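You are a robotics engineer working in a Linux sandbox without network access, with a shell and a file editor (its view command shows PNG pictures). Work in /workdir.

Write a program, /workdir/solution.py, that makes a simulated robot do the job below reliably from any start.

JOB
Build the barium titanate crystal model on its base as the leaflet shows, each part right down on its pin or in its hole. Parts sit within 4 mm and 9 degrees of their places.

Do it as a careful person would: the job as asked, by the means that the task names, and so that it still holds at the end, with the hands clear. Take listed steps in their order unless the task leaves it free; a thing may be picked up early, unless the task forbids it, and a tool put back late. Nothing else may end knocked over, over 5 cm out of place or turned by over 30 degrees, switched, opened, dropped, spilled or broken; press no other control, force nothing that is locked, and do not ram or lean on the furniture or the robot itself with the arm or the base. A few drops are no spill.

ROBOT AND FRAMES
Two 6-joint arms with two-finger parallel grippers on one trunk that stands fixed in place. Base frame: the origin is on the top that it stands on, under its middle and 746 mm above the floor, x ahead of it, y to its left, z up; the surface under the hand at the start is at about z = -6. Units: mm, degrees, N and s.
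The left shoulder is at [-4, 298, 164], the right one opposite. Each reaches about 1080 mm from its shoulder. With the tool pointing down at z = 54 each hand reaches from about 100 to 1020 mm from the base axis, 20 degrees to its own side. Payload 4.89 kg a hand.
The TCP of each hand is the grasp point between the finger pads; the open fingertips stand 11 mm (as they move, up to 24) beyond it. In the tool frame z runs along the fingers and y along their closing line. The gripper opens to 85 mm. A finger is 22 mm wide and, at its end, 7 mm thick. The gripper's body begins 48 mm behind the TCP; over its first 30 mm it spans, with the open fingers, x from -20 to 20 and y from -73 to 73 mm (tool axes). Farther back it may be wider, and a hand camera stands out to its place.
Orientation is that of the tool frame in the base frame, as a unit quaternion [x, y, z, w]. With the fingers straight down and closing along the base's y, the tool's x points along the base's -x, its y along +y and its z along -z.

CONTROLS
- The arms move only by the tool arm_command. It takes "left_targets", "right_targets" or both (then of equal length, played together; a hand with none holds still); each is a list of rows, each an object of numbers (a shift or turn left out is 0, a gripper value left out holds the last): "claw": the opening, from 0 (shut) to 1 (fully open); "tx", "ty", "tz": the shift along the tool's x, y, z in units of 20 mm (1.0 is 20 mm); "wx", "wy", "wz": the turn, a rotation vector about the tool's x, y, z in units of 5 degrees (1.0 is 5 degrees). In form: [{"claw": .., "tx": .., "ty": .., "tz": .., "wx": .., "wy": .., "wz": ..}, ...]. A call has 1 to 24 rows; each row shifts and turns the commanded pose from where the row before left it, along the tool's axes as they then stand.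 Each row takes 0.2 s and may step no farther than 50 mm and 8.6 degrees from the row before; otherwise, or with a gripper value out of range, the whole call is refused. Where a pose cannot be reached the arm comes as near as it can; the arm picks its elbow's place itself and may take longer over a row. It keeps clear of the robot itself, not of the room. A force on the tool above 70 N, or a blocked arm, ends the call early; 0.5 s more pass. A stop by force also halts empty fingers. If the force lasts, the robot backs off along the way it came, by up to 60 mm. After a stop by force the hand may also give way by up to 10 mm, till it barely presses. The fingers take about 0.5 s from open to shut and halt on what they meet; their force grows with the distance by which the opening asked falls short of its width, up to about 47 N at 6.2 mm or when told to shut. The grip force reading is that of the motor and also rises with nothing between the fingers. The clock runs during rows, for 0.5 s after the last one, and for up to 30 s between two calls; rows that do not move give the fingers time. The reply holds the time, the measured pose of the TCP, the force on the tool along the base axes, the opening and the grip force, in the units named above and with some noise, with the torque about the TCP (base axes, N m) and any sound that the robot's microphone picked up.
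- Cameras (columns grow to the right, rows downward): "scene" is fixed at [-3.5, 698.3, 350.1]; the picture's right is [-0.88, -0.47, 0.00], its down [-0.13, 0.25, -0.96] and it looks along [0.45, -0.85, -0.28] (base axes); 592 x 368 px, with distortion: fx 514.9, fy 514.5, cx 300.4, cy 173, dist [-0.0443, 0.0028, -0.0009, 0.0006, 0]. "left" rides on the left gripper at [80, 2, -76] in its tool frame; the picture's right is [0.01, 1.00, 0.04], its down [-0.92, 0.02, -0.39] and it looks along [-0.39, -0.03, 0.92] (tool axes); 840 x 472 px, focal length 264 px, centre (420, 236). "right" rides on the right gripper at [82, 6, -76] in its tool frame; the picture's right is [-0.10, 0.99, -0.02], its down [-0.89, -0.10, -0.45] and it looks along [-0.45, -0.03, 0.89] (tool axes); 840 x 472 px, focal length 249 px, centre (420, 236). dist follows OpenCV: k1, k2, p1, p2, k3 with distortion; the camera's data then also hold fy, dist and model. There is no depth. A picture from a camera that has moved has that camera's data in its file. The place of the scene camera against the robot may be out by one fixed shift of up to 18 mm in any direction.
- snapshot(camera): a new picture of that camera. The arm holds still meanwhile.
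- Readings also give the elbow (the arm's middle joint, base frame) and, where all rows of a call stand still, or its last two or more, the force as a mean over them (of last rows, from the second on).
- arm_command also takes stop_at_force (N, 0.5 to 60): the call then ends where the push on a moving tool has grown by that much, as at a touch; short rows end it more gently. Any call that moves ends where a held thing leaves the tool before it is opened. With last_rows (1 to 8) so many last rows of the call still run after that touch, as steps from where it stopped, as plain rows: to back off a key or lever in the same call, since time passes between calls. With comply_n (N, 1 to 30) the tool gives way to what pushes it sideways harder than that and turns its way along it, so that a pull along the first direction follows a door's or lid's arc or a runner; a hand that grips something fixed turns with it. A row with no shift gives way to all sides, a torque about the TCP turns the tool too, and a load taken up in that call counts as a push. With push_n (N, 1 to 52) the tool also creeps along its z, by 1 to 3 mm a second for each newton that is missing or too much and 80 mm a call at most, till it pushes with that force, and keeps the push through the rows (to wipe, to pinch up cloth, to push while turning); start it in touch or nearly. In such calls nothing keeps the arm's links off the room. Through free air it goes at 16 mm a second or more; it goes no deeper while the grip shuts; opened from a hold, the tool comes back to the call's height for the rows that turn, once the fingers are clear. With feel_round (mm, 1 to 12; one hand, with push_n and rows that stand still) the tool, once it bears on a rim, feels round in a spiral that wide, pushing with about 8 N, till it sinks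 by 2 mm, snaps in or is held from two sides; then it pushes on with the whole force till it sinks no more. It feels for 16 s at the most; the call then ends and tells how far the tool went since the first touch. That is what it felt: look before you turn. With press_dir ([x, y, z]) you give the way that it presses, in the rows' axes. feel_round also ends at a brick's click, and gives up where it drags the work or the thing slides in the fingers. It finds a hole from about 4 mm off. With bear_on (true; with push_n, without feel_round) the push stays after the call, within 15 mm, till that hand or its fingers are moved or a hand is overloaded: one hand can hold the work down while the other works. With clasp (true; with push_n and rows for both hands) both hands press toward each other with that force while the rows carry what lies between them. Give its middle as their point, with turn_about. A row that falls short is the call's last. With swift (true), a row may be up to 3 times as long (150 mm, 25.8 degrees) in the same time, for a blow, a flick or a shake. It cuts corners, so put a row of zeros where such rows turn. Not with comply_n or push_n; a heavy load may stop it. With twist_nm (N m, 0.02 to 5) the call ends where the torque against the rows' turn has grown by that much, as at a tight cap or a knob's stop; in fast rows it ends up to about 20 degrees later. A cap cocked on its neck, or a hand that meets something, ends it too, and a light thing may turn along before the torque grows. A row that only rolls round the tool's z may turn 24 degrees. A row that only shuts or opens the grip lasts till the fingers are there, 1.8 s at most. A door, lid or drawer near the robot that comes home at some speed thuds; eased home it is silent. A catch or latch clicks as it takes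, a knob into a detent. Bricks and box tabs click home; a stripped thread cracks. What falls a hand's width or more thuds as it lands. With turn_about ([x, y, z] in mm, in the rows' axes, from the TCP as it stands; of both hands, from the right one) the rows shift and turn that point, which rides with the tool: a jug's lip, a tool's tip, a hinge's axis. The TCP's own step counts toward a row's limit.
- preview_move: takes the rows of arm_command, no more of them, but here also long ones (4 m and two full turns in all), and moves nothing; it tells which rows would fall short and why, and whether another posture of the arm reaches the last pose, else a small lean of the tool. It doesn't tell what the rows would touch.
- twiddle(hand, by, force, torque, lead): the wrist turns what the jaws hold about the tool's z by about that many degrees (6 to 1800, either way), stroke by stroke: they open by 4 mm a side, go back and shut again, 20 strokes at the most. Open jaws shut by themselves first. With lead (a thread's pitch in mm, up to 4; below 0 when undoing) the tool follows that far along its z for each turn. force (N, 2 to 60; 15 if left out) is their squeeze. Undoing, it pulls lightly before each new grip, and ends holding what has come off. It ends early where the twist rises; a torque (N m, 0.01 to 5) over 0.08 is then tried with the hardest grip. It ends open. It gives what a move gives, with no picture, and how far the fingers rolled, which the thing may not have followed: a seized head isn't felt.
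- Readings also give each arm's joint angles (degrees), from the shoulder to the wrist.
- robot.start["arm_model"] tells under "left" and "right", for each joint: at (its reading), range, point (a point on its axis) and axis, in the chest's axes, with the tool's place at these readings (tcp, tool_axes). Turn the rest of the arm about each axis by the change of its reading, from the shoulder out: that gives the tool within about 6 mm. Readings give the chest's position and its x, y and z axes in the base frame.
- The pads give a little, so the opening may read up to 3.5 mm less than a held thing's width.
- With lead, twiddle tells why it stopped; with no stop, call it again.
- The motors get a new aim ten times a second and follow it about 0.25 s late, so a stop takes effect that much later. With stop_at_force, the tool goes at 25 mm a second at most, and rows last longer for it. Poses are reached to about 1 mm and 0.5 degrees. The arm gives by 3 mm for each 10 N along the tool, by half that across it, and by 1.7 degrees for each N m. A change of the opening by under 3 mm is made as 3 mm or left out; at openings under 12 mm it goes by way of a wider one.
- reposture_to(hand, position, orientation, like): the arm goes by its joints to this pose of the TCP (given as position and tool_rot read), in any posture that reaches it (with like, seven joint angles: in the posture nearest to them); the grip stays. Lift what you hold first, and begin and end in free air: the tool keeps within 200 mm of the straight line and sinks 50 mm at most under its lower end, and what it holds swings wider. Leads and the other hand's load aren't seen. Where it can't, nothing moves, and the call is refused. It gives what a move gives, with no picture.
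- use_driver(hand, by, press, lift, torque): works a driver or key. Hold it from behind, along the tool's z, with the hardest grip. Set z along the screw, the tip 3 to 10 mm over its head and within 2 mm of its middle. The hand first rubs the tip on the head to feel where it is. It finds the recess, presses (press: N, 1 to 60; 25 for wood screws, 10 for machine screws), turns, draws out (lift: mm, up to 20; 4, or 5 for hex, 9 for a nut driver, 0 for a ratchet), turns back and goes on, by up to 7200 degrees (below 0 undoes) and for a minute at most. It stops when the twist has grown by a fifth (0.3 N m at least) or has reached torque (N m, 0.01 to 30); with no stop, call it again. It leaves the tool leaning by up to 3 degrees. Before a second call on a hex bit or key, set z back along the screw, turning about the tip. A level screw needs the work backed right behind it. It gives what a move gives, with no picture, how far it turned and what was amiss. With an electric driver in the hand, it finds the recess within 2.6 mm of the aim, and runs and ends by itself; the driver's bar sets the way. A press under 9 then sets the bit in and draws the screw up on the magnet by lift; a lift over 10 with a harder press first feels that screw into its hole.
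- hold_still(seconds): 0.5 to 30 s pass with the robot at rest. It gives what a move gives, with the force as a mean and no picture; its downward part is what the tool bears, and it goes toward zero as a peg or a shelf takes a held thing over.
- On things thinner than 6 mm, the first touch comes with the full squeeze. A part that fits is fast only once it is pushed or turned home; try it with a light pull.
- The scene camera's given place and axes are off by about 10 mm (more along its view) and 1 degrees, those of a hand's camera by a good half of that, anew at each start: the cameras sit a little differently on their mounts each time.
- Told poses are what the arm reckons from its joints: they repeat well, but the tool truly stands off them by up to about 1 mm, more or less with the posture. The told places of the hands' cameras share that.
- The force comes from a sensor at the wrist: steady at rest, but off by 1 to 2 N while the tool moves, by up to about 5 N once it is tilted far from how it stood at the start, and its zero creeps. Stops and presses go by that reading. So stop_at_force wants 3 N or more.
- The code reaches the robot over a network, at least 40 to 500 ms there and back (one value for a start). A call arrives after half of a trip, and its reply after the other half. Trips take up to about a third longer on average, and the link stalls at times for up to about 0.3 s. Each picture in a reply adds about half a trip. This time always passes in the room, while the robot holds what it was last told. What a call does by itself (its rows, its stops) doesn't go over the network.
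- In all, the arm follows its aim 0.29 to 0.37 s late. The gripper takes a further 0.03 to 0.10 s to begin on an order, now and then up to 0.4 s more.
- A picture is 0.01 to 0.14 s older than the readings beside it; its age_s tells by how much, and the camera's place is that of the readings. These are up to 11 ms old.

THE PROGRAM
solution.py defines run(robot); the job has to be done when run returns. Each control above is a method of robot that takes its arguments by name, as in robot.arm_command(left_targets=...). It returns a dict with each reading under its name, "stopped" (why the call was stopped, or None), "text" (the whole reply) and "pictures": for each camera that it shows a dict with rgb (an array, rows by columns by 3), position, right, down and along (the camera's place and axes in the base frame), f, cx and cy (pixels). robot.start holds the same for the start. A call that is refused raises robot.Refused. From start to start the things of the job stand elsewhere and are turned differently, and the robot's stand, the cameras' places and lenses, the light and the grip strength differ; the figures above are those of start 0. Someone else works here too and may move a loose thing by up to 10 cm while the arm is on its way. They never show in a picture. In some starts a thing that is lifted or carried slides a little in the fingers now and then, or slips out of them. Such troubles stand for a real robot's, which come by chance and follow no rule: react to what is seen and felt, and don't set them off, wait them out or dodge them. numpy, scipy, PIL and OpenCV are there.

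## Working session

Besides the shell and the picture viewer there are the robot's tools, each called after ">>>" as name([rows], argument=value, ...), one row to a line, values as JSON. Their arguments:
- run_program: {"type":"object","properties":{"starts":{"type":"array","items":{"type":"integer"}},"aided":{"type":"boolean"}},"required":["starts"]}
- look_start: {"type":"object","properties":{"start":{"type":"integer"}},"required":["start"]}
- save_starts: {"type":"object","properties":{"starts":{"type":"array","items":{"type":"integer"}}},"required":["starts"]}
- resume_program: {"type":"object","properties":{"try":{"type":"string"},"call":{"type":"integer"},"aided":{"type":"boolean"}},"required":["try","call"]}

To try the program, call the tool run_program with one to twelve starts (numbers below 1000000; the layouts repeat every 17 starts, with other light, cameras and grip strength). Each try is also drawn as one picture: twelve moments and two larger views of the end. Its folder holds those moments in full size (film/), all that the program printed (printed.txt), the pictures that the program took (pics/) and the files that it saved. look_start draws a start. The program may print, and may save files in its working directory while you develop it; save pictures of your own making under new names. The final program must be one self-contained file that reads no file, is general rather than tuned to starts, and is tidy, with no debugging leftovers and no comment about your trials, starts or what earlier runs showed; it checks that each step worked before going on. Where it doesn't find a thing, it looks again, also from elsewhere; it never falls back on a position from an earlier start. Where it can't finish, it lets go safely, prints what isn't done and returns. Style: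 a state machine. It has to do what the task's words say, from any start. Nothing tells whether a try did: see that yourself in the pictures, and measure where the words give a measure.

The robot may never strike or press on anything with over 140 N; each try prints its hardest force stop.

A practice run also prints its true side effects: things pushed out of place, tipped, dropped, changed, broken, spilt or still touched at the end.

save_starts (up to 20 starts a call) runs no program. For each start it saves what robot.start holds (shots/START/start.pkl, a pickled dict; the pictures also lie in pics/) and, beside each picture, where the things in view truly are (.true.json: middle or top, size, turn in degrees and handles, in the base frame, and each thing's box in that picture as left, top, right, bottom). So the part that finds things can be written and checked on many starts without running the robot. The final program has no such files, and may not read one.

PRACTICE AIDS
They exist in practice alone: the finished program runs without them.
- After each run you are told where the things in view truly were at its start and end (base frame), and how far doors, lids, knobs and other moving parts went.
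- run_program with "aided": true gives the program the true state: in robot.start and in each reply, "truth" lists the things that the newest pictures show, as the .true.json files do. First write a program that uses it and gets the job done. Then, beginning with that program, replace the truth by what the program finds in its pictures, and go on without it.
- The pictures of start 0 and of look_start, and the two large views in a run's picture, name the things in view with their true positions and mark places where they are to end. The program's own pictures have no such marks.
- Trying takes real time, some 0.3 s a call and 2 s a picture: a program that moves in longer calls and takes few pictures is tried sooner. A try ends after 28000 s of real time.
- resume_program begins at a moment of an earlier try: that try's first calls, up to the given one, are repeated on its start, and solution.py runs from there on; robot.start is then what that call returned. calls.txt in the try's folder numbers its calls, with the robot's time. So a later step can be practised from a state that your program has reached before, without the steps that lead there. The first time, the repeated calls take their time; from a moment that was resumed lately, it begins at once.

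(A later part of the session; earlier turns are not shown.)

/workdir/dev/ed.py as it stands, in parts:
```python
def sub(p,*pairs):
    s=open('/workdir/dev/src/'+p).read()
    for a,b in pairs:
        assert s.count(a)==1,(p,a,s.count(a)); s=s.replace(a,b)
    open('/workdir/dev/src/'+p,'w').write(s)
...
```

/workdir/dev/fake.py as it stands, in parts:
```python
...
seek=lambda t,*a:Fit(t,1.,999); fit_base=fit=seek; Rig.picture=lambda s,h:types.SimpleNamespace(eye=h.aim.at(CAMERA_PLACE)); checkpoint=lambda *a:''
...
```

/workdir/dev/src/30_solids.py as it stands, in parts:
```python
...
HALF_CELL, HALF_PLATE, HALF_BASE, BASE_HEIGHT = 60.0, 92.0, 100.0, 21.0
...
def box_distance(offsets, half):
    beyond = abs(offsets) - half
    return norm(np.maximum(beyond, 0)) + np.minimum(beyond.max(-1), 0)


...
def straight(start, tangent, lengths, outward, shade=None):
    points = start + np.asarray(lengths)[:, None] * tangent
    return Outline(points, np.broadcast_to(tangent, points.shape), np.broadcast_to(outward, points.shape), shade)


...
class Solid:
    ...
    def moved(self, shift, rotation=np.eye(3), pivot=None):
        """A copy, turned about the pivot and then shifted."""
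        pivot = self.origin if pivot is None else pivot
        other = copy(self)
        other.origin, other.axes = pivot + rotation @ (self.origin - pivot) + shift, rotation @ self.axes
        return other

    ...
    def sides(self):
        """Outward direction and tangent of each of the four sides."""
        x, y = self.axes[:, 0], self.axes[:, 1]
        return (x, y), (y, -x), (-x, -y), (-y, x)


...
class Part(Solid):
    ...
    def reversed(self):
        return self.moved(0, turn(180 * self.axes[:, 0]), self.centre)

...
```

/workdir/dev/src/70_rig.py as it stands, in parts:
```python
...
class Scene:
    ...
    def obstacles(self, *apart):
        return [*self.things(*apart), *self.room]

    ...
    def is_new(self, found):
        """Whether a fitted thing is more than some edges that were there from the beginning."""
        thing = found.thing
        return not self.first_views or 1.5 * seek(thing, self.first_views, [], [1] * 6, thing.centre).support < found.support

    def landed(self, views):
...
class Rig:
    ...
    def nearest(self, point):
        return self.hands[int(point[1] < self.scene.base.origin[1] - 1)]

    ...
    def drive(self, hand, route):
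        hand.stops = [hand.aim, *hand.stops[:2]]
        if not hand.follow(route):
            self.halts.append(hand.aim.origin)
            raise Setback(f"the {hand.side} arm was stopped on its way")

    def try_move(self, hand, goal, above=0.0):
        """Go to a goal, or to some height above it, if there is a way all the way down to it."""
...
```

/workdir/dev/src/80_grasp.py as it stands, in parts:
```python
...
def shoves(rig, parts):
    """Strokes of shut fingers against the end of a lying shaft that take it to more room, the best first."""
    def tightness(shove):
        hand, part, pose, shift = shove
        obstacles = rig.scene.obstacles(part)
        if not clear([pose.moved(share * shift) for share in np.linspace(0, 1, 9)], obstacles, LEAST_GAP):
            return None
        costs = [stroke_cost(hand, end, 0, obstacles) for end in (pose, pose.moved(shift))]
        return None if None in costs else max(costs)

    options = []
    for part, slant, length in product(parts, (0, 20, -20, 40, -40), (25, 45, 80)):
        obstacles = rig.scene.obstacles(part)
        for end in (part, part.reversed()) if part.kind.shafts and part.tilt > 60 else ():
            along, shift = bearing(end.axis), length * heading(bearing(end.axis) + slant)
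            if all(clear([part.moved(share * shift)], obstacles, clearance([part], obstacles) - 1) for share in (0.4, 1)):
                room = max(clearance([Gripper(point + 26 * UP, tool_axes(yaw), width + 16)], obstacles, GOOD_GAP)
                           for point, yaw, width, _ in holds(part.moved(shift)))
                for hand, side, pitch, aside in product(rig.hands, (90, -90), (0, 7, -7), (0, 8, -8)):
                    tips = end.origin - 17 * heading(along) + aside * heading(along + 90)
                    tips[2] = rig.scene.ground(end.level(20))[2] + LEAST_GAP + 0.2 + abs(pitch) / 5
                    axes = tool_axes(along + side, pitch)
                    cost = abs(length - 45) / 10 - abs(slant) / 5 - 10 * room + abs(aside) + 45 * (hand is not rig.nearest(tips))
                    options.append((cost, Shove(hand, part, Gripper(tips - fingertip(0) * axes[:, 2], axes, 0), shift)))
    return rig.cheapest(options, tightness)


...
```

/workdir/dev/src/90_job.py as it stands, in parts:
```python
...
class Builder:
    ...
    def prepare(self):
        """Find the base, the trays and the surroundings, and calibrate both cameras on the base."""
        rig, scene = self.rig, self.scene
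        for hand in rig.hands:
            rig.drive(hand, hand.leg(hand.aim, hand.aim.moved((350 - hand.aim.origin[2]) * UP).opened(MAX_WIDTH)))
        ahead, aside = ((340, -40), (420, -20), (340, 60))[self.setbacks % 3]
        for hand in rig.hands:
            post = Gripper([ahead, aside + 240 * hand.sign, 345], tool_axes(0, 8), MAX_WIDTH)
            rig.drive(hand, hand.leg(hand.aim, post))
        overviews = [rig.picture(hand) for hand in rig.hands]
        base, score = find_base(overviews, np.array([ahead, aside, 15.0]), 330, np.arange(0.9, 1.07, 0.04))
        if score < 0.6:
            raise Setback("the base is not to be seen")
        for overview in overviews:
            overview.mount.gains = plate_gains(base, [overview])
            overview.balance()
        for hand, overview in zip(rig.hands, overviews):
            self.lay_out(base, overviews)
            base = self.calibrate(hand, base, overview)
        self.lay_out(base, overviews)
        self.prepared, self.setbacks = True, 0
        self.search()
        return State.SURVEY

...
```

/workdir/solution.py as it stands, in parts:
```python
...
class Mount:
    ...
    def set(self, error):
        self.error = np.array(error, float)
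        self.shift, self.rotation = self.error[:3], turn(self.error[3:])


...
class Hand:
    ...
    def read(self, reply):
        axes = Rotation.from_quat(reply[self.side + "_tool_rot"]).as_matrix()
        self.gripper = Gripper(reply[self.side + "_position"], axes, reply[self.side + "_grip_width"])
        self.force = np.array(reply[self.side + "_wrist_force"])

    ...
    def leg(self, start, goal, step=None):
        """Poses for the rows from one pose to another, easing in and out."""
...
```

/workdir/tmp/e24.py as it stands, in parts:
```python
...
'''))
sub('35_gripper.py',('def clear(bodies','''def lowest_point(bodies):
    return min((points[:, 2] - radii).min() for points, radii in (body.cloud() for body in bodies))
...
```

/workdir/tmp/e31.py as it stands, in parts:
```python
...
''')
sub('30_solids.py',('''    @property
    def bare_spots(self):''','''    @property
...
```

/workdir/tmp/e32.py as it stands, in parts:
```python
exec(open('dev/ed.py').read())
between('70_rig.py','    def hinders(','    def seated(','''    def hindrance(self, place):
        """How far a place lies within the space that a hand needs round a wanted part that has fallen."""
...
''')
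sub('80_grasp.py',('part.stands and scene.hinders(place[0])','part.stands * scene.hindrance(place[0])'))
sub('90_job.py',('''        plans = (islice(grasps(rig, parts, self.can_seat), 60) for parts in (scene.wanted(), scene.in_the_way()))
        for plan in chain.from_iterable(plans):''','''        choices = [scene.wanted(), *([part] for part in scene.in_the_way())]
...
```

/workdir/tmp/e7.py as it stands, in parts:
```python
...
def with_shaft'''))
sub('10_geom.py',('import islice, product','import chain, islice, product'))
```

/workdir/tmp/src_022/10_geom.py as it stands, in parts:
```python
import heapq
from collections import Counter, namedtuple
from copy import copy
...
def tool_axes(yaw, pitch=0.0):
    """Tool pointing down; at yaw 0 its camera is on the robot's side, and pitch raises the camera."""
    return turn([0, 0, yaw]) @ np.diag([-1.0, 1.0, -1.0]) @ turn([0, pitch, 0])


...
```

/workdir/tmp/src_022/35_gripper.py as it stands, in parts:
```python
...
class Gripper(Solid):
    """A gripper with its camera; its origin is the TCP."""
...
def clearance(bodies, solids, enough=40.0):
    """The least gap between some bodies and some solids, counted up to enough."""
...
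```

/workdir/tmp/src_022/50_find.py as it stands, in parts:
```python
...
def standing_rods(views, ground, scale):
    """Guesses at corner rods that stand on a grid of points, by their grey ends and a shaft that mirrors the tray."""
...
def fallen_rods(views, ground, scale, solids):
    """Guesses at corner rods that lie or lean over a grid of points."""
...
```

```bash
cd /workdir && cat dev/src/50_find.py; cat dev/build.py
```

```text
# ---------------------------------------------------------------- finding loose parts

COLOUR_LEVELS = {greenness: (0.26, 0.19), redness: (0.45, 0.35), blueness: (0.2, 0.12)}


def patch_depths(view, shade, level):
    """For each pixel, how deep it lies in a patch of a colour; highlights and bores are filled in."""
    other = cv2.GaussianBlur(shade(view.rgb), (0, 0), 1.0) < level
    _, labels, stats, _ = cv2.connectedComponentsWithStats(other.astype(np.uint8), connectivity=4)
    patches = ~other | (stats[labels, cv2.CC_STAT_AREA] < 250)
    depths = cv2.distanceTransform(np.pad(patches, 1).astype(np.uint8), cv2.DIST_L2, 0)[1:-1, 1:-1]
    return cv2.GaussianBlur(depths, (0, 0), 1.0)


def ball_guesses(views, shade, radius, heights):
    """Places where patches of a colour in several views agree with a ball's size, the best first."""
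    guesses = []
    for level in COLOUR_LEVELS[shade]:
        depths = [patch_depths(view, shade, level) for view in views]
        for view, own in zip(views, depths):
            for row, column in summits(own, 9, 3.5)[:60]:
                ray = np.r_[[column, row] - view.middle, view.focal] @ view.axes
                places = view.eye + ray * ((heights - view.eye[2]) / min(ray[2], -1))[:, None]
                total, count = 0.0, 0
                for other, depth in zip(views, depths):
                    pixels = other.project(places)
                    size = other.sample(pixels, depth) * ((places - other.eye) @ other.axes[2]) / other.focal
                    seen = other.inside(pixels, 8)
                    total, count = total + seen * np.maximum(1 - abs(size / radius - 0.95), 0), count + seen
                scores = total / np.maximum(count, 2)
                guesses.append((scores.max(), places[scores.argmax()]))
    return [place for score, place in sorted(guesses, key=lambda guess: -guess[0]) if score > 0.45]


def coloured(ball, views, solids):
    """The share of a ball's visible face that shows its colour, and in how many views it can be seen."""
    centre, radius, shade = ball.level(ball.kind.ball[0]), ball.kind.ball[1] * ball.scale, ball.kind.shade
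    shares = []
    for view in views:
        toward = unit(view.eye - centre)
        face = circle(centre + 0.72 * radius * toward, toward, 0.72 * radius, 16).points
        seen = view.sees(face, solids)
        if seen.sum() > 7:
            shares.append(np.mean(shade(view.colours(face[seen])) > COLOUR_LEVELS[shade][1]))
    return np.mean(shares or [0]), len(shares)


def find_balls(views, kind, centre, extent, base, solids):
    """Plain spheres of a kind's size and colour near a centre that are none of the known solids."""
    radius, scale, table = kind.ball[1], base.scale, base.table
    sphere = replace(kind, length=2 * radius, ball=(radius, radius), shafts=(), drilled=False)
    tried = [part.level(part.kind.ball[0]) for part in solids if isinstance(part, Part) and part.kind.ball]
    balls = []
    for guess in ball_guesses(views, kind.shade, radius * scale, table + np.arange(radius - 4, 125, 2.0)):
        fresh = all(norm(guess - place) > 0.5 * radius for place in tried)
        if fresh and abs(guess - centre)[:2].max() < extent and clearance_of(guess, [*solids, *balls]) > 4:
            tried.append(guess)
            found = fit(Part(sphere, guess - UP * radius * scale, np.eye(3), scale), views, [*solids, *balls],
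                        [10, 10, 10, 0, 0, 0], reaches=(8, 5, 3, 2))
            share, count = coloured(found.thing, views, [*solids, *balls])
            if found.support > 0.45 and share > 0.55 and count > 1:
                if clearance_of(found.thing.centre, [*solids, *balls]) > 0.6 * radius:
                    balls.append(found.thing)
    return balls


def clearance_of(point, solids):
    return min([solid.distance(point) for solid in solids], default=np.inf)


def flanks(views, points, axes, radii):
    """From 0 to 1: how well both sides of a round shaft show at points on its axis."""
    total, count = 0.0, 0
    for view in views:
        aside = np.asarray(radii)[..., None] * unit(np.cross(axes, view.eye - points))
        pixels, normals = view.normals(points + aside, axes, aside)
        both = view.edginess(pixels, normals), view.edginess(view.project(points - aside), normals)
        total, count = total + np.minimum(*both).clip(0), count + view.inside(pixels)
    return total / np.maximum(count, 3)


def shaft_scores(kind, views, origins, axes, scale):
    """From 0 to 1: how well a part's shaft and pins show, for many origins and axes at once."""
    heights, radii = np.array([(height, radius) for low, high, radius in kind.shafts
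                               for height in np.arange(low + 4, high - 2, 13 if radius > 4 else 4)]).T
    axes = axes[..., None, :]
    return flanks(views, origins[..., None, :] + scale * heights[:, None] * axes, axes, scale * radii).mean(-1)


def with_shaft(ball, kind, views, table, solids):
    """The part of a kind whose shaft best fits on a ball, and the evidence for it. A ball that is aloft stands."""
    scale, height = ball.scale, kind.ball[0] * ball.scale

    def attempt(axis, doubt):
        part = seek(Part(kind, ball.centre - height * axis, upright(axis), scale), views, solids,
                    [0.5, 0.5, 0.5, doubt, doubt, 0], ball.centre, upright(axis)).thing
        bare = Part(replace(kind, ball=None), part.origin, part.axes, scale)
        _, support, count = fit(bare, views, [ball, *solids], np.zeros(6), reaches=(2,))
        return part, support * min(count / 30, 1)

    steepest = np.degrees(np.arcsin(np.clip((ball.centre[2] - table + 3) / height, 0, 1)))
    standing, support = attempt(UP, 1.0) if steepest == 90 else (None, 0.0)
    axes = np.concatenate([directions(np.arange(0, 360, 2 / max(np.cos(np.radians(rise)), 0.004)), rise)
                           for rise in np.arange(min(steepest, 84), -16, -2.0)])
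    scores = shaft_scores(kind, views, ball.centre - height * axes, axes, scale)
    slanting = []
    for _ in range(4):
        axis = axes[scores.argmax()]
        slanting.append(attempt(axis, 2.5))
        scores[axes @ axis > 0.99] = -1
    best = max(slanting, key=lambda each: each[1])
    return (standing, 0.5 + support) if standing and best[1] < max(support + 0.15, SURE) else best


def with_bore(ball, kind, views, solids):
    """The drilled ball whose bore best fits the dark spots on a ball, and how dark they are, from 0 to 1."""
    radius = kind.ball[1] * ball.scale
    axes = np.concatenate([directions(np.arange(0, 360, 5 / max(np.cos(np.radians(rise)), 0.01)), rise)
                           for rise in np.arange(90, -1, -5.0)])
    total, weight = np.zeros(len(axes)), np.full(len(axes), 0.15)
    for view in views:
        ends = axes * np.sign(axes @ (view.eye - ball.centre))[:, None]
        facing = (ends * unit(view.eye - ball.centre - radius * ends)).sum(1)
        facing = np.maximum(facing - 0.25, 0) * view.sees(ball.centre + radius * ends, solids)
        first, second = across(ends)
        around = np.stack([0.88 * ends + 0.47 * aside for aside in (first, second, -first, -second)])
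        outer = np.sort(view.colours(ball.centre + radius * around).max(-1), 0)[1]
        inner = view.colours(ball.centre + 0.86 * radius * ends).max(-1)
        total, weight = total + facing * (1 - inner / (outer + 1)), weight + facing
    axis = axes[(total / weight).argmax()]
    part = Part(kind, ball.centre - kind.length / 2 * ball.scale * axis, upright(axis), ball.scale)
    return fit(part, views, solids, [1, 1, 1, 5, 5, 5], part.centre, reaches=(3, 2)).thing, (total / weight).max()


def standing_rods(views, ground, scale):
    """Guesses at corner rods that stand on a grid of points, by their grey ends and a shaft that mirrors the tray."""
    scores = 1.0
    for heights, radius, material, apart in (((7, 11, 15), 6, steeliness, 0.35), ((32, 56, 80), 5, woodiness, 0.1),
                                             ((96, 102, 109), 5, steeliness, 0.35)):
        points, total, count = ground[..., None, :] + scale * np.array(heights)[:, None] * UP, 0.0, 0
        for view in views:
            aside = (radius + 3.5) * scale * unit(np.cross(UP, view.eye - points))
            alone = 1 - apart * sum(material(view.colours(points + offset)) for offset in (aside, -aside))
            seen = view.inside(view.project(points))
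            total, count = total + (seen * alone * material(view.colours(points))).mean(-1), count + seen.mean(-1)
        scores = scores * total / np.maximum(count, 2)
    for cell in summits(cv2.GaussianBlur(np.cbrt(scores), (0, 0), 0.6), 9, 0.45)[:24]:
        yield Part(ROD, ground[tuple(cell)], np.eye(3), scale)


def rod_likeness(views, centres, axis, scale):
    """From 0 to 1: how well a shaft with a collar and a pin at both ends shows, for some centres along an axis."""
    def shown(heights, radius):
        return flanks(views, centres[:, None] + scale * heights[:, None] * axis, axis, radius * scale).mean(1)

    def collar(view, middles):
        toward = unit(np.cross(axis, np.cross(view.eye - middles, axis)))
        pixels, normals = view.normals(middles + 6.5 * scale * toward, np.cross(axis, toward), axis)
        return np.max([view.edginess(pixels + step * normals, normals) for step in (-1, 0, 1)], 0).clip(0)

    scores = shown(np.arange(-35, 36, 5), 5) ** 2
    for sign in (1, -1):
        pin = shown(sign * np.arange(43, 55, 2), 2.9) - shown(sign * np.arange(44, 70, 3), 5)
        scores *= pin.clip(0) * np.mean([collar(view, centres + sign * 39.5 * scale * axis) for view in views], 0)
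    return scores ** (1 / 6)


def steel_pieces(views, ground, heights, radius, solids):
    """Straight pieces of steel that show at some heights over a grid of points, the clearest first."""
    points = (ground.reshape(-1, 1, 3) + np.array(heights)[:, None] * UP).reshape(-1, 3)
    points = points[np.mean([steeliness(view.colours(points)) for view in views], 0) > 0.45]
    scores = np.max([flanks(views, points, axis, radius) for axis in directions(np.arange(0, 180, 15), 0)], 0)
    points = points[np.argsort(-scores)[:2000]]
    points = points[np.min([solid.distance(points) for solid in solids], 0) > radius / 2]
    axes = directions(np.arange(0, 180, 3), np.arange(-52, 53, 4))[:, None]
    while len(points):
        line = points[0] + np.arange(-30, 31, 10)[:, None] * axes
        axis = axes[flanks(views, line, axes, radius).mean(1).argmax(), 0]
        piece = Part(replace(ROD, shafts=((-30, 30, radius),)), points[0], upright(axis), 1.0)
        yield fit(piece, views, [], [2, 2, 0, 3, 3, 0], axes=piece.axes, reaches=(3, 2)).thing
        points = points[norm(points - points[0]) > 12]


def fallen_rods(views, ground, scale, solids):
    """Guesses at corner rods that lie or lean over a grid of points."""
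    guesses = []
    for piece in islice(steel_pieces(views, ground, (6, 11, 16, 21, 27, 34, 42), 5 * scale, solids), 40):
        centres = piece.at(np.arange(-40, 41)[:, None] * UP)
        scores = rod_likeness(views, centres, piece.axis, scale)
        origin = centres[scores.argmax()] - ROD.length / 2 * scale * piece.axis
        guesses.append((scores.max(), Part(ROD, origin, piece.axes, scale)))
    note("fallen", *(f"{score:.2f}" for score, _ in sorted(guesses, key=lambda each: -each[0])[:8]))
    yield from (rod for score, rod in sorted(guesses, key=lambda guess: -guess[0]) if score > 0.32)


def grounded(rod, scene):
    """A fallen rod, with each collar that is about at the ground put right on it."""
    collars = np.array([rod.level(17), rod.level(96)])
    rests = scene.ground(collars) + 6.5 * rod.scale * UP
    rests = np.where(collars[:, 2:] < rests[:, 2:] + 3, rests, collars)
    return rod.moved(rests[0] - collars[0], swing(rod.axis, rests[1] - rests[0]), collars[0])


def level_frame(views, centre, extent, scale):
    """A guess at the frame, lying about level near a centre."""
    step = 2.0
    cells = flat_grid((76, 76), step / scale)
    steel = Frame(np.zeros(3), np.eye(3), 1.0).distance(np.dstack([cells, np.full(cells.shape[:2], 2.0)])) < 0
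    template = cv2.GaussianBlur(steel.astype(np.float32), (0, 0), 0.8)
    template -= cv2.GaussianBlur(template, (0, 0), 3.0)
    _, place, yaw, _ = match_flat(views, centre, extent, step, np.arange(-45, 45, 2.5), whiteness, [template])
    return Frame(place - UP * FRAME.length * scale, turn(yaw * UP), scale)


def part_of_ball(ball, kinds, views, table, solids):
    """The part of one of some kinds to which a ball belongs, if any."""
    likeliest, least = None, SURE
    for kind in kinds:
        if kind.shade is ball.kind.shade:
            if kind.drilled:
                part, evidence = with_bore(ball, kind, views, solids)
                evidence += 0.5 if kind is GREEN else 0.15
            else:
                part, evidence = with_shaft(ball, kind, views, table, solids)
                evidence += 0.2 if kind is CENTRE else 0.0
            note("evidence", kind.name, ball.centre, evidence)
            if evidence > least:
                likeliest, least = part, evidence
    return likeliest


def refind(part, views, solids):
    """A list of the part as it now lies, which is empty only if the views show that it has left its place."""
    found = seek(part, views, solids, [2, 2, 1, 2, 2, 1], part.centre)
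    note("refind", part.kind.name, found.thing.centre - part.centre, found.support, found.count) if found.support < 0.6 else 0
    if found.support < SURE or found.count < 80:
        return [part] if (found.support > 0.3 and part.stands) or found.count < 80 else []
    return [with_bore(found.thing, part.kind, views, solids)[0] if part.kind.drilled else found.thing]


def find_parts(views, centre, extent, scene):
    """The parts near a centre that the scene lacks."""
    scale, table, solids, balls, parts = scene.base.scale, scene.base.table, scene.things(), [], []
    on_tray = np.r_[centre[:2], table + TRAY_HEIGHT * scale]
    for kind in (GREEN, RED, CENTRE):
        if any(kind.shade is other.shade for other in scene.lacking()):
            balls += find_balls(views, kind, on_tray, extent, scene.base, [*solids, *scene.room[1:], *balls])
    for ball in balls:
        others = [other for other in balls if other is not ball]
        parts += filter(None, [part_of_ball(ball, scene.lacking(parts), views, table, [*solids, *others])])
    ticks = np.arange(-extent, extent, 2.0)
    ground = scene.ground(centre + ticks[:, None, None] * heading(0) + ticks[:, None] * heading(90))
    if FRAME in scene.lacking(parts):
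        for height in (27, 15, 5, 141, 155):  # on the battens, a tray, the mat or the model
            guess = level_frame(views, np.r_[centre[:2], table + height * scale], extent + 60, scale)
            found = seek(guess, views, [*solids, *parts], [2, 2, 2, 1, 1, 1.5])
            note("frame", found.thing.origin, found.thing.tilt, found.support, found.count)
            if found.support > SURE and found.count > 300 and clear([found.thing], [scene.base], -8):
                parts.append(found.thing)
                break
    guesses = chain(standing_rods(views, ground, scale), fallen_rods(views, ground, scale, [*scene.obstacles(), *parts]))
    while ROD in scene.lacking(parts) and (guess := next(guesses, None)):
        if clear([guess], [*scene.obstacles(), *parts], -8):
            found = seek(guess, views, [*solids, *parts], [2, 2, 2, 0.8, 0.8, 0], guess.centre, guess.axes)
            if not guess.stands:
                found = seek(grounded(found.thing, scene), views, [*solids, *parts], [2, 2, 0, 0, 0, 1], guess.centre)
            note("rod", found.thing.centre, found.thing.tilt, found.support, found.count) if found.support > 0.35 else 0
            if (found.support > SURE and found.count > 120 and clear([found.thing], [*scene.loose, *parts], -5)
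                    and (guess.stands or scene.is_new(found))):
                parts.append(found.thing if found.thing.tilt < 90 else found.thing.reversed())
    return parts


# ---------------------------------------------------------------- finding what stands around

def find_tray(views, centre, extent, scale, solids):
    """The board of a tray near a centre, and how well it matches."""
    step = 4.0
    template = (flat_grid(Tray.HALF + 16, step / scale) < Tray.HALF).all(-1)
    score, place, yaw, _ = match_flat(views, centre, extent, step, np.arange(-90, 90, 3.0), woodiness, [template])
    rough = Tray(place, turn(yaw * UP), scale)
    return fit(rough, views, solids, [10, 10, 0, 0, 0, 3], reaches=(8, 4, 2.5, 2)).thing, score


def furnish(board, views, parts):
    """Which of the two trays a board is and which way round it lies, by where steel holders show on it."""
    def steel(tray):
        rims = np.concatenate([circle(tray.at([x, y, height + 0.3]), UP, 7.0, 8).points
                               for x, y, radius, height in tray.posts if radius > 5])
        shares = np.concatenate([steeliness(view.colours(rims[view.sees(rims, parts)])) for view in views])
        return shares.sum() / (len(shares) + 8)

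    return max((kind(board.origin, turn(spin * UP) @ board.axes, board.scale)
                for kind in (BallTray, RodTray) for spin in (0, 180)), key=steel)


def find_room(views, base):
    """Boxes for the table, the leaflet with all that is behind it, and whatever lies beyond the mat's sides."""
    ground, step = np.r_[base.origin[:2], base.table], 4.0
    room = [Box(ground - 50 * UP, np.eye(3), [2000, 2000, 50])]
    template = np.pad(np.ones((9, 95)), ((8, 0), (5, 5)))
    score, foot, yaw, _ = match_flat(views, ground + 200 * heading(0), (130, 340), step, np.arange(-24, 25, 2.0),
                                     whiteness, [template])
    if score > 0.5:
        lengths = np.arange(-300, 301, 4.0)
        line = foot + 12 * heading(yaw) + lengths[:, None] * heading(yaw + 90)
        paper = np.mean([whiteness(view.colours(line)) for view in views], 0)
        ends = lengths[np.flatnonzero(paper > 0.65 * np.median(paper[abs(lengths) < 150]))[[0, -1]]]
        sheet, half = turn(yaw * UP) @ turn([0, -63, 0]), np.ptp(ends) * np.array([0.37, 0.52, 0.05])
        note("leaflet", score, foot, yaw, ends)
        room.append(Box(foot + sheet @ [half[0], ends.mean(), -half[2]], sheet, half))
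        room.append(Box(foot + 390 * heading(yaw), turn(yaw * UP), [200, 2000, 1500]))
    for side, height, view in zip((90, -90), (350, 1500), views):
        ranges, edges = np.arange(400, 800, 2.0), []
        for yaw in np.arange(side - 12, side + 13):
            pixels = view.project(ground + ranges[:, None, None] * heading(yaw)
                                  + np.arange(-150, 100, 5)[:, None] * heading(yaw - side))
            rgb = view.sample(pixels)
            mat = np.where(view.inside(pixels), (rgb[..., 1] - rgb[..., 0]) / (rgb[..., 1] + 12), 0.1)
            fall = -gaussian_filter1d(mat.clip(0, 0.2).mean(1), 2, order=1)
            edges.append((fall.max(), ranges[fall.argmax()], yaw))
        fall, distance, yaw = max(edges)
        note("wall", fall, distance, yaw)
        if fall > 0.01:
            room.append(Box(ground + (distance + 195) * heading(yaw), turn(yaw * UP), [200, 2000, height]))
    return room


import glob,sys,re
s=''.join(open(f).read() for f in sorted(glob.glob('/workdir/dev/src/*.py')))
if 'final' in sys.argv: s=''.join(l for l in s.splitlines(True) if not l.strip().startswith('note('))
else:
    s+=open('/workdir/dev/devtail.py').read()
    for f in sys.argv[1:]: s+=open(f).read()
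open('/workdir/solution.py','w').write(s); compile(s,'solution.py','exec'); print(s.count('\n'),'lines')
```

```bash
cd /workdir && python dev/build.py final && awk 'length>120{print FILENAME":"FNR": "length": "$0}' solution.py | cut -c1-200; python -m pyflakes solution.py 2>&1 | head; python - <<'E'
import ast,re,collections
s=open('solution.py').read(); t=ast.parse(s)
names=[n.name for n in ast.walk(t) if isinstance(n,(ast.FunctionDef,ast.ClassDef))]
names+=[x.id for n in t.body if isinstance(n,ast.Assign) for x in ast.walk(n.targets[0]) if isinstance(x,ast.Name)]
for n in set(names):
    if len(re.findall(r'\b'+n+r'\b',s))<2: print('unused',n)
for f in ast.walk(t):
    if isinstance(f,ast.FunctionDef):
        st={n.id for n in ast.walk(f) if isinstance(n,ast.Name) and isinstance(n.ctx,ast.Store)}|{a.arg for a in f.args.args}
        ld={n.id for n in ast.walk(f) if isinstance(n,ast.Name) and isinstance(n.ctx,ast.Load)}
        if st-ld-{'_','self'}: print(f.name,st-ld-{'_','self'})
E
```

```text
2208 lines
solution.py:277: 123:             heights = [high - 12] if low == 0 else [low + 12] if high == self.length else np.arange(low + 11, high - 10, 8)
solution.py:489: 121:                 metal += [straight(self.origin + radius * scale * out, self.axis, lengths, out) for out in (side, -side)]
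solution.py:514: 121:         points = [self.centre + self.scale * (HALF_CELL * out + lengths[:, None] * along) for out, along in self.sides()]
solution.py:619: 121:         return np.minimum.reduce([box_distance(folded - (low + high) / 2, (high - low) / 2) for low, high in self.boxes])
solution.py:1079: 121:     guesses = chain(standing_rods(views, ground, scale), fallen_rods(views, ground, scale, [*scene.obstacles(), *parts]))
solution.py:1404: 125:         return not self.first_views or 1.5 * seek(thing, self.first_views, [], [1] * 6, thing.centre).support < found.support
solution.py:1573: 123:         return any(self.try_move(hand, Gripper([ahead, aside, 300], tool_axes(0), hand.aim.width)) for ahead in (350, 420))
solution.py:1746: 122:             if all(clear([part.moved(share * shift)], obstacles, clearance([part], obstacles) - 1) for share in (0.4, 1)):
solution.py:1753: 129:                     cost = abs(length - 45) / 10 - abs(slant) / 5 - 10 * room + abs(aside) + 45 * (hand is not rig.nearest(tips))
solution.py:1918: 123:         mat = [base + [ahead, side * aside, 0] for ahead, aside in ((-200, 130), (190, 320), (0, 480)) for side in (1, -1)]
python3.13: No module named pyflakes
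unused align
unused approach
unused release
unused finish
unused insert
unused recover
unused carry
unused inspect
unused prepare
outlines {'eye'}
prepare {'scene'}
```

```bash
cd /workdir && cat > tmp/e33.py <<'E'
exec(open('dev/ed.py').read())
sub('10_geom.py',('import heapq\n','''"""Builds the barium titanate crystal model on its base, in the order of its leaflet.

The kit is modelled as solids whose outlines are fitted to the pictures of the hands' cameras.
One hand carries each part while the other one watches. Builder, at the end, is the state machine.
"""
import heapq
'''))
sub('30_solids.py',('''            heights = [high - 12] if low == 0 else [low + 12] if high == self.length else np.arange(low + 11, high - 10, 8)
            spots += [(height, 2 * radius) for height in heights]
''','''            on_pin = [high - 12] if low == 0 else [low + 12] if high == self.length else []
            spots += [(height, 2 * radius) for height in on_pin or np.arange(low + 11, high - 10, 8)]
'''),
('''                metal += [straight(self.origin + radius * scale * out, self.axis, lengths, out) for out in (side, -side)]
''','''                metal += [straight(self.origin + radius * scale * out, self.axis, lengths, out)
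                          for out in (side, -side)]
'''),
('''        points = [self.centre + self.scale * (HALF_CELL * out + lengths[:, None] * along) for out, along in self.sides()]
        return np.concatenate(points), np.tile(np.where(lengths == -HALF_CELL, self.RING, 3.5), 4)
''','''        offsets = np.concatenate([HALF_CELL * out + lengths[:, None] * along for out, along in self.sides()])
        return self.centre + self.scale * offsets, np.tile(np.where(lengths == -HALF_CELL, self.RING, 3.5), 4)
'''))
sub('35_gripper.py',('''        return np.minimum.reduce([box_distance(folded - (low + high) / 2, (high - low) / 2) for low, high in self.boxes])
''','''        return np.minimum.reduce([box_distance(folded - (low + high) / 2, (high - low) / 2)
                                  for low, high in self.boxes])
'''))
sub('50_find.py',('''    guesses = chain(standing_rods(views, ground, scale), fallen_rods(views, ground, scale, [*scene.obstacles(), *parts]))
''','''    guesses = chain(standing_rods(views, ground, scale),
                    fallen_rods(views, ground, scale, [*scene.obstacles(), *parts]))
'''))
sub('70_rig.py',('''        thing = found.thing
        return not self.first_views or 1.5 * seek(thing, self.first_views, [], [1] * 6, thing.centre).support < found.support
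''','''        thing, views = found.thing, self.first_views
        return not views or 1.5 * seek(thing, views, [], [1] * 6, thing.centre).support < found.support
'''),
('''        return any(self.try_move(hand, Gripper([ahead, aside, 300], tool_axes(0), hand.aim.width)) for ahead in (350, 420))
''','''        rests = (Gripper([ahead, aside, 300], tool_axes(0), hand.aim.width) for ahead in (350, 420))
        return any(self.try_move(hand, rest) for rest in rests)
'''))
sub('80_grasp.py',('''        obstacles = rig.scene.obstacles(part)
        for end in (part, part.reversed())''','''        obstacles = rig.scene.obstacles(part)
        gap = clearance([part], obstacles)
        for end in (part, part.reversed())'''),
('obstacles, clearance([part], obstacles) - 1) for share','obstacles, gap - 1) for share'),
('''                    axes = tool_axes(along + side, pitch)
                    cost = abs(length - 45) / 10 - abs(slant) / 5 - 10 * room + abs(aside) + 45 * (hand is not rig.nearest(tips))
''','''                    axes, far = tool_axes(along + side, pitch), 0 if hand is rig.nearest(tips) else 45
                    cost = abs(length - 45) / 10 - abs(slant) / 5 - 10 * room + abs(aside) + far
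'''))
sub('90_job.py',('''        mat = [base + [ahead, side * aside, 0] for ahead, aside in ((-200, 130), (190, 320), (0, 480)) for side in (1, -1)]
''','''        mat = [base + [x, side * y, 0] for x, y in ((-200, 130), (190, 320), (0, 480)) for side in (1, -1)]
'''),
('''        rig, scene = self.rig, self.scene
        for hand in rig.hands:
            rig.drive(hand, hand.leg(hand.aim, hand.aim.moved((350''','''        rig = self.rig
        for hand in rig.hands:
            rig.drive(hand, hand.leg(hand.aim, hand.aim.moved((350'''))
E
python tmp/e33.py && python dev/build.py final && awk 'length>120' solution.py; timeout 500 python dev/fake.py 3 15 2>&1 | tail -6 | cut -c1-200; python dev/build.py; rm -rf tmp/src_025; cp -r dev/src tmp/src_025
```

```text
2218 lines
v4 v4 The model is built.
3 sim 567 calls 222 cpu 94
v4 v4 The model is built.
15 sim 553 calls 223 cpu 84
2284 lines
```

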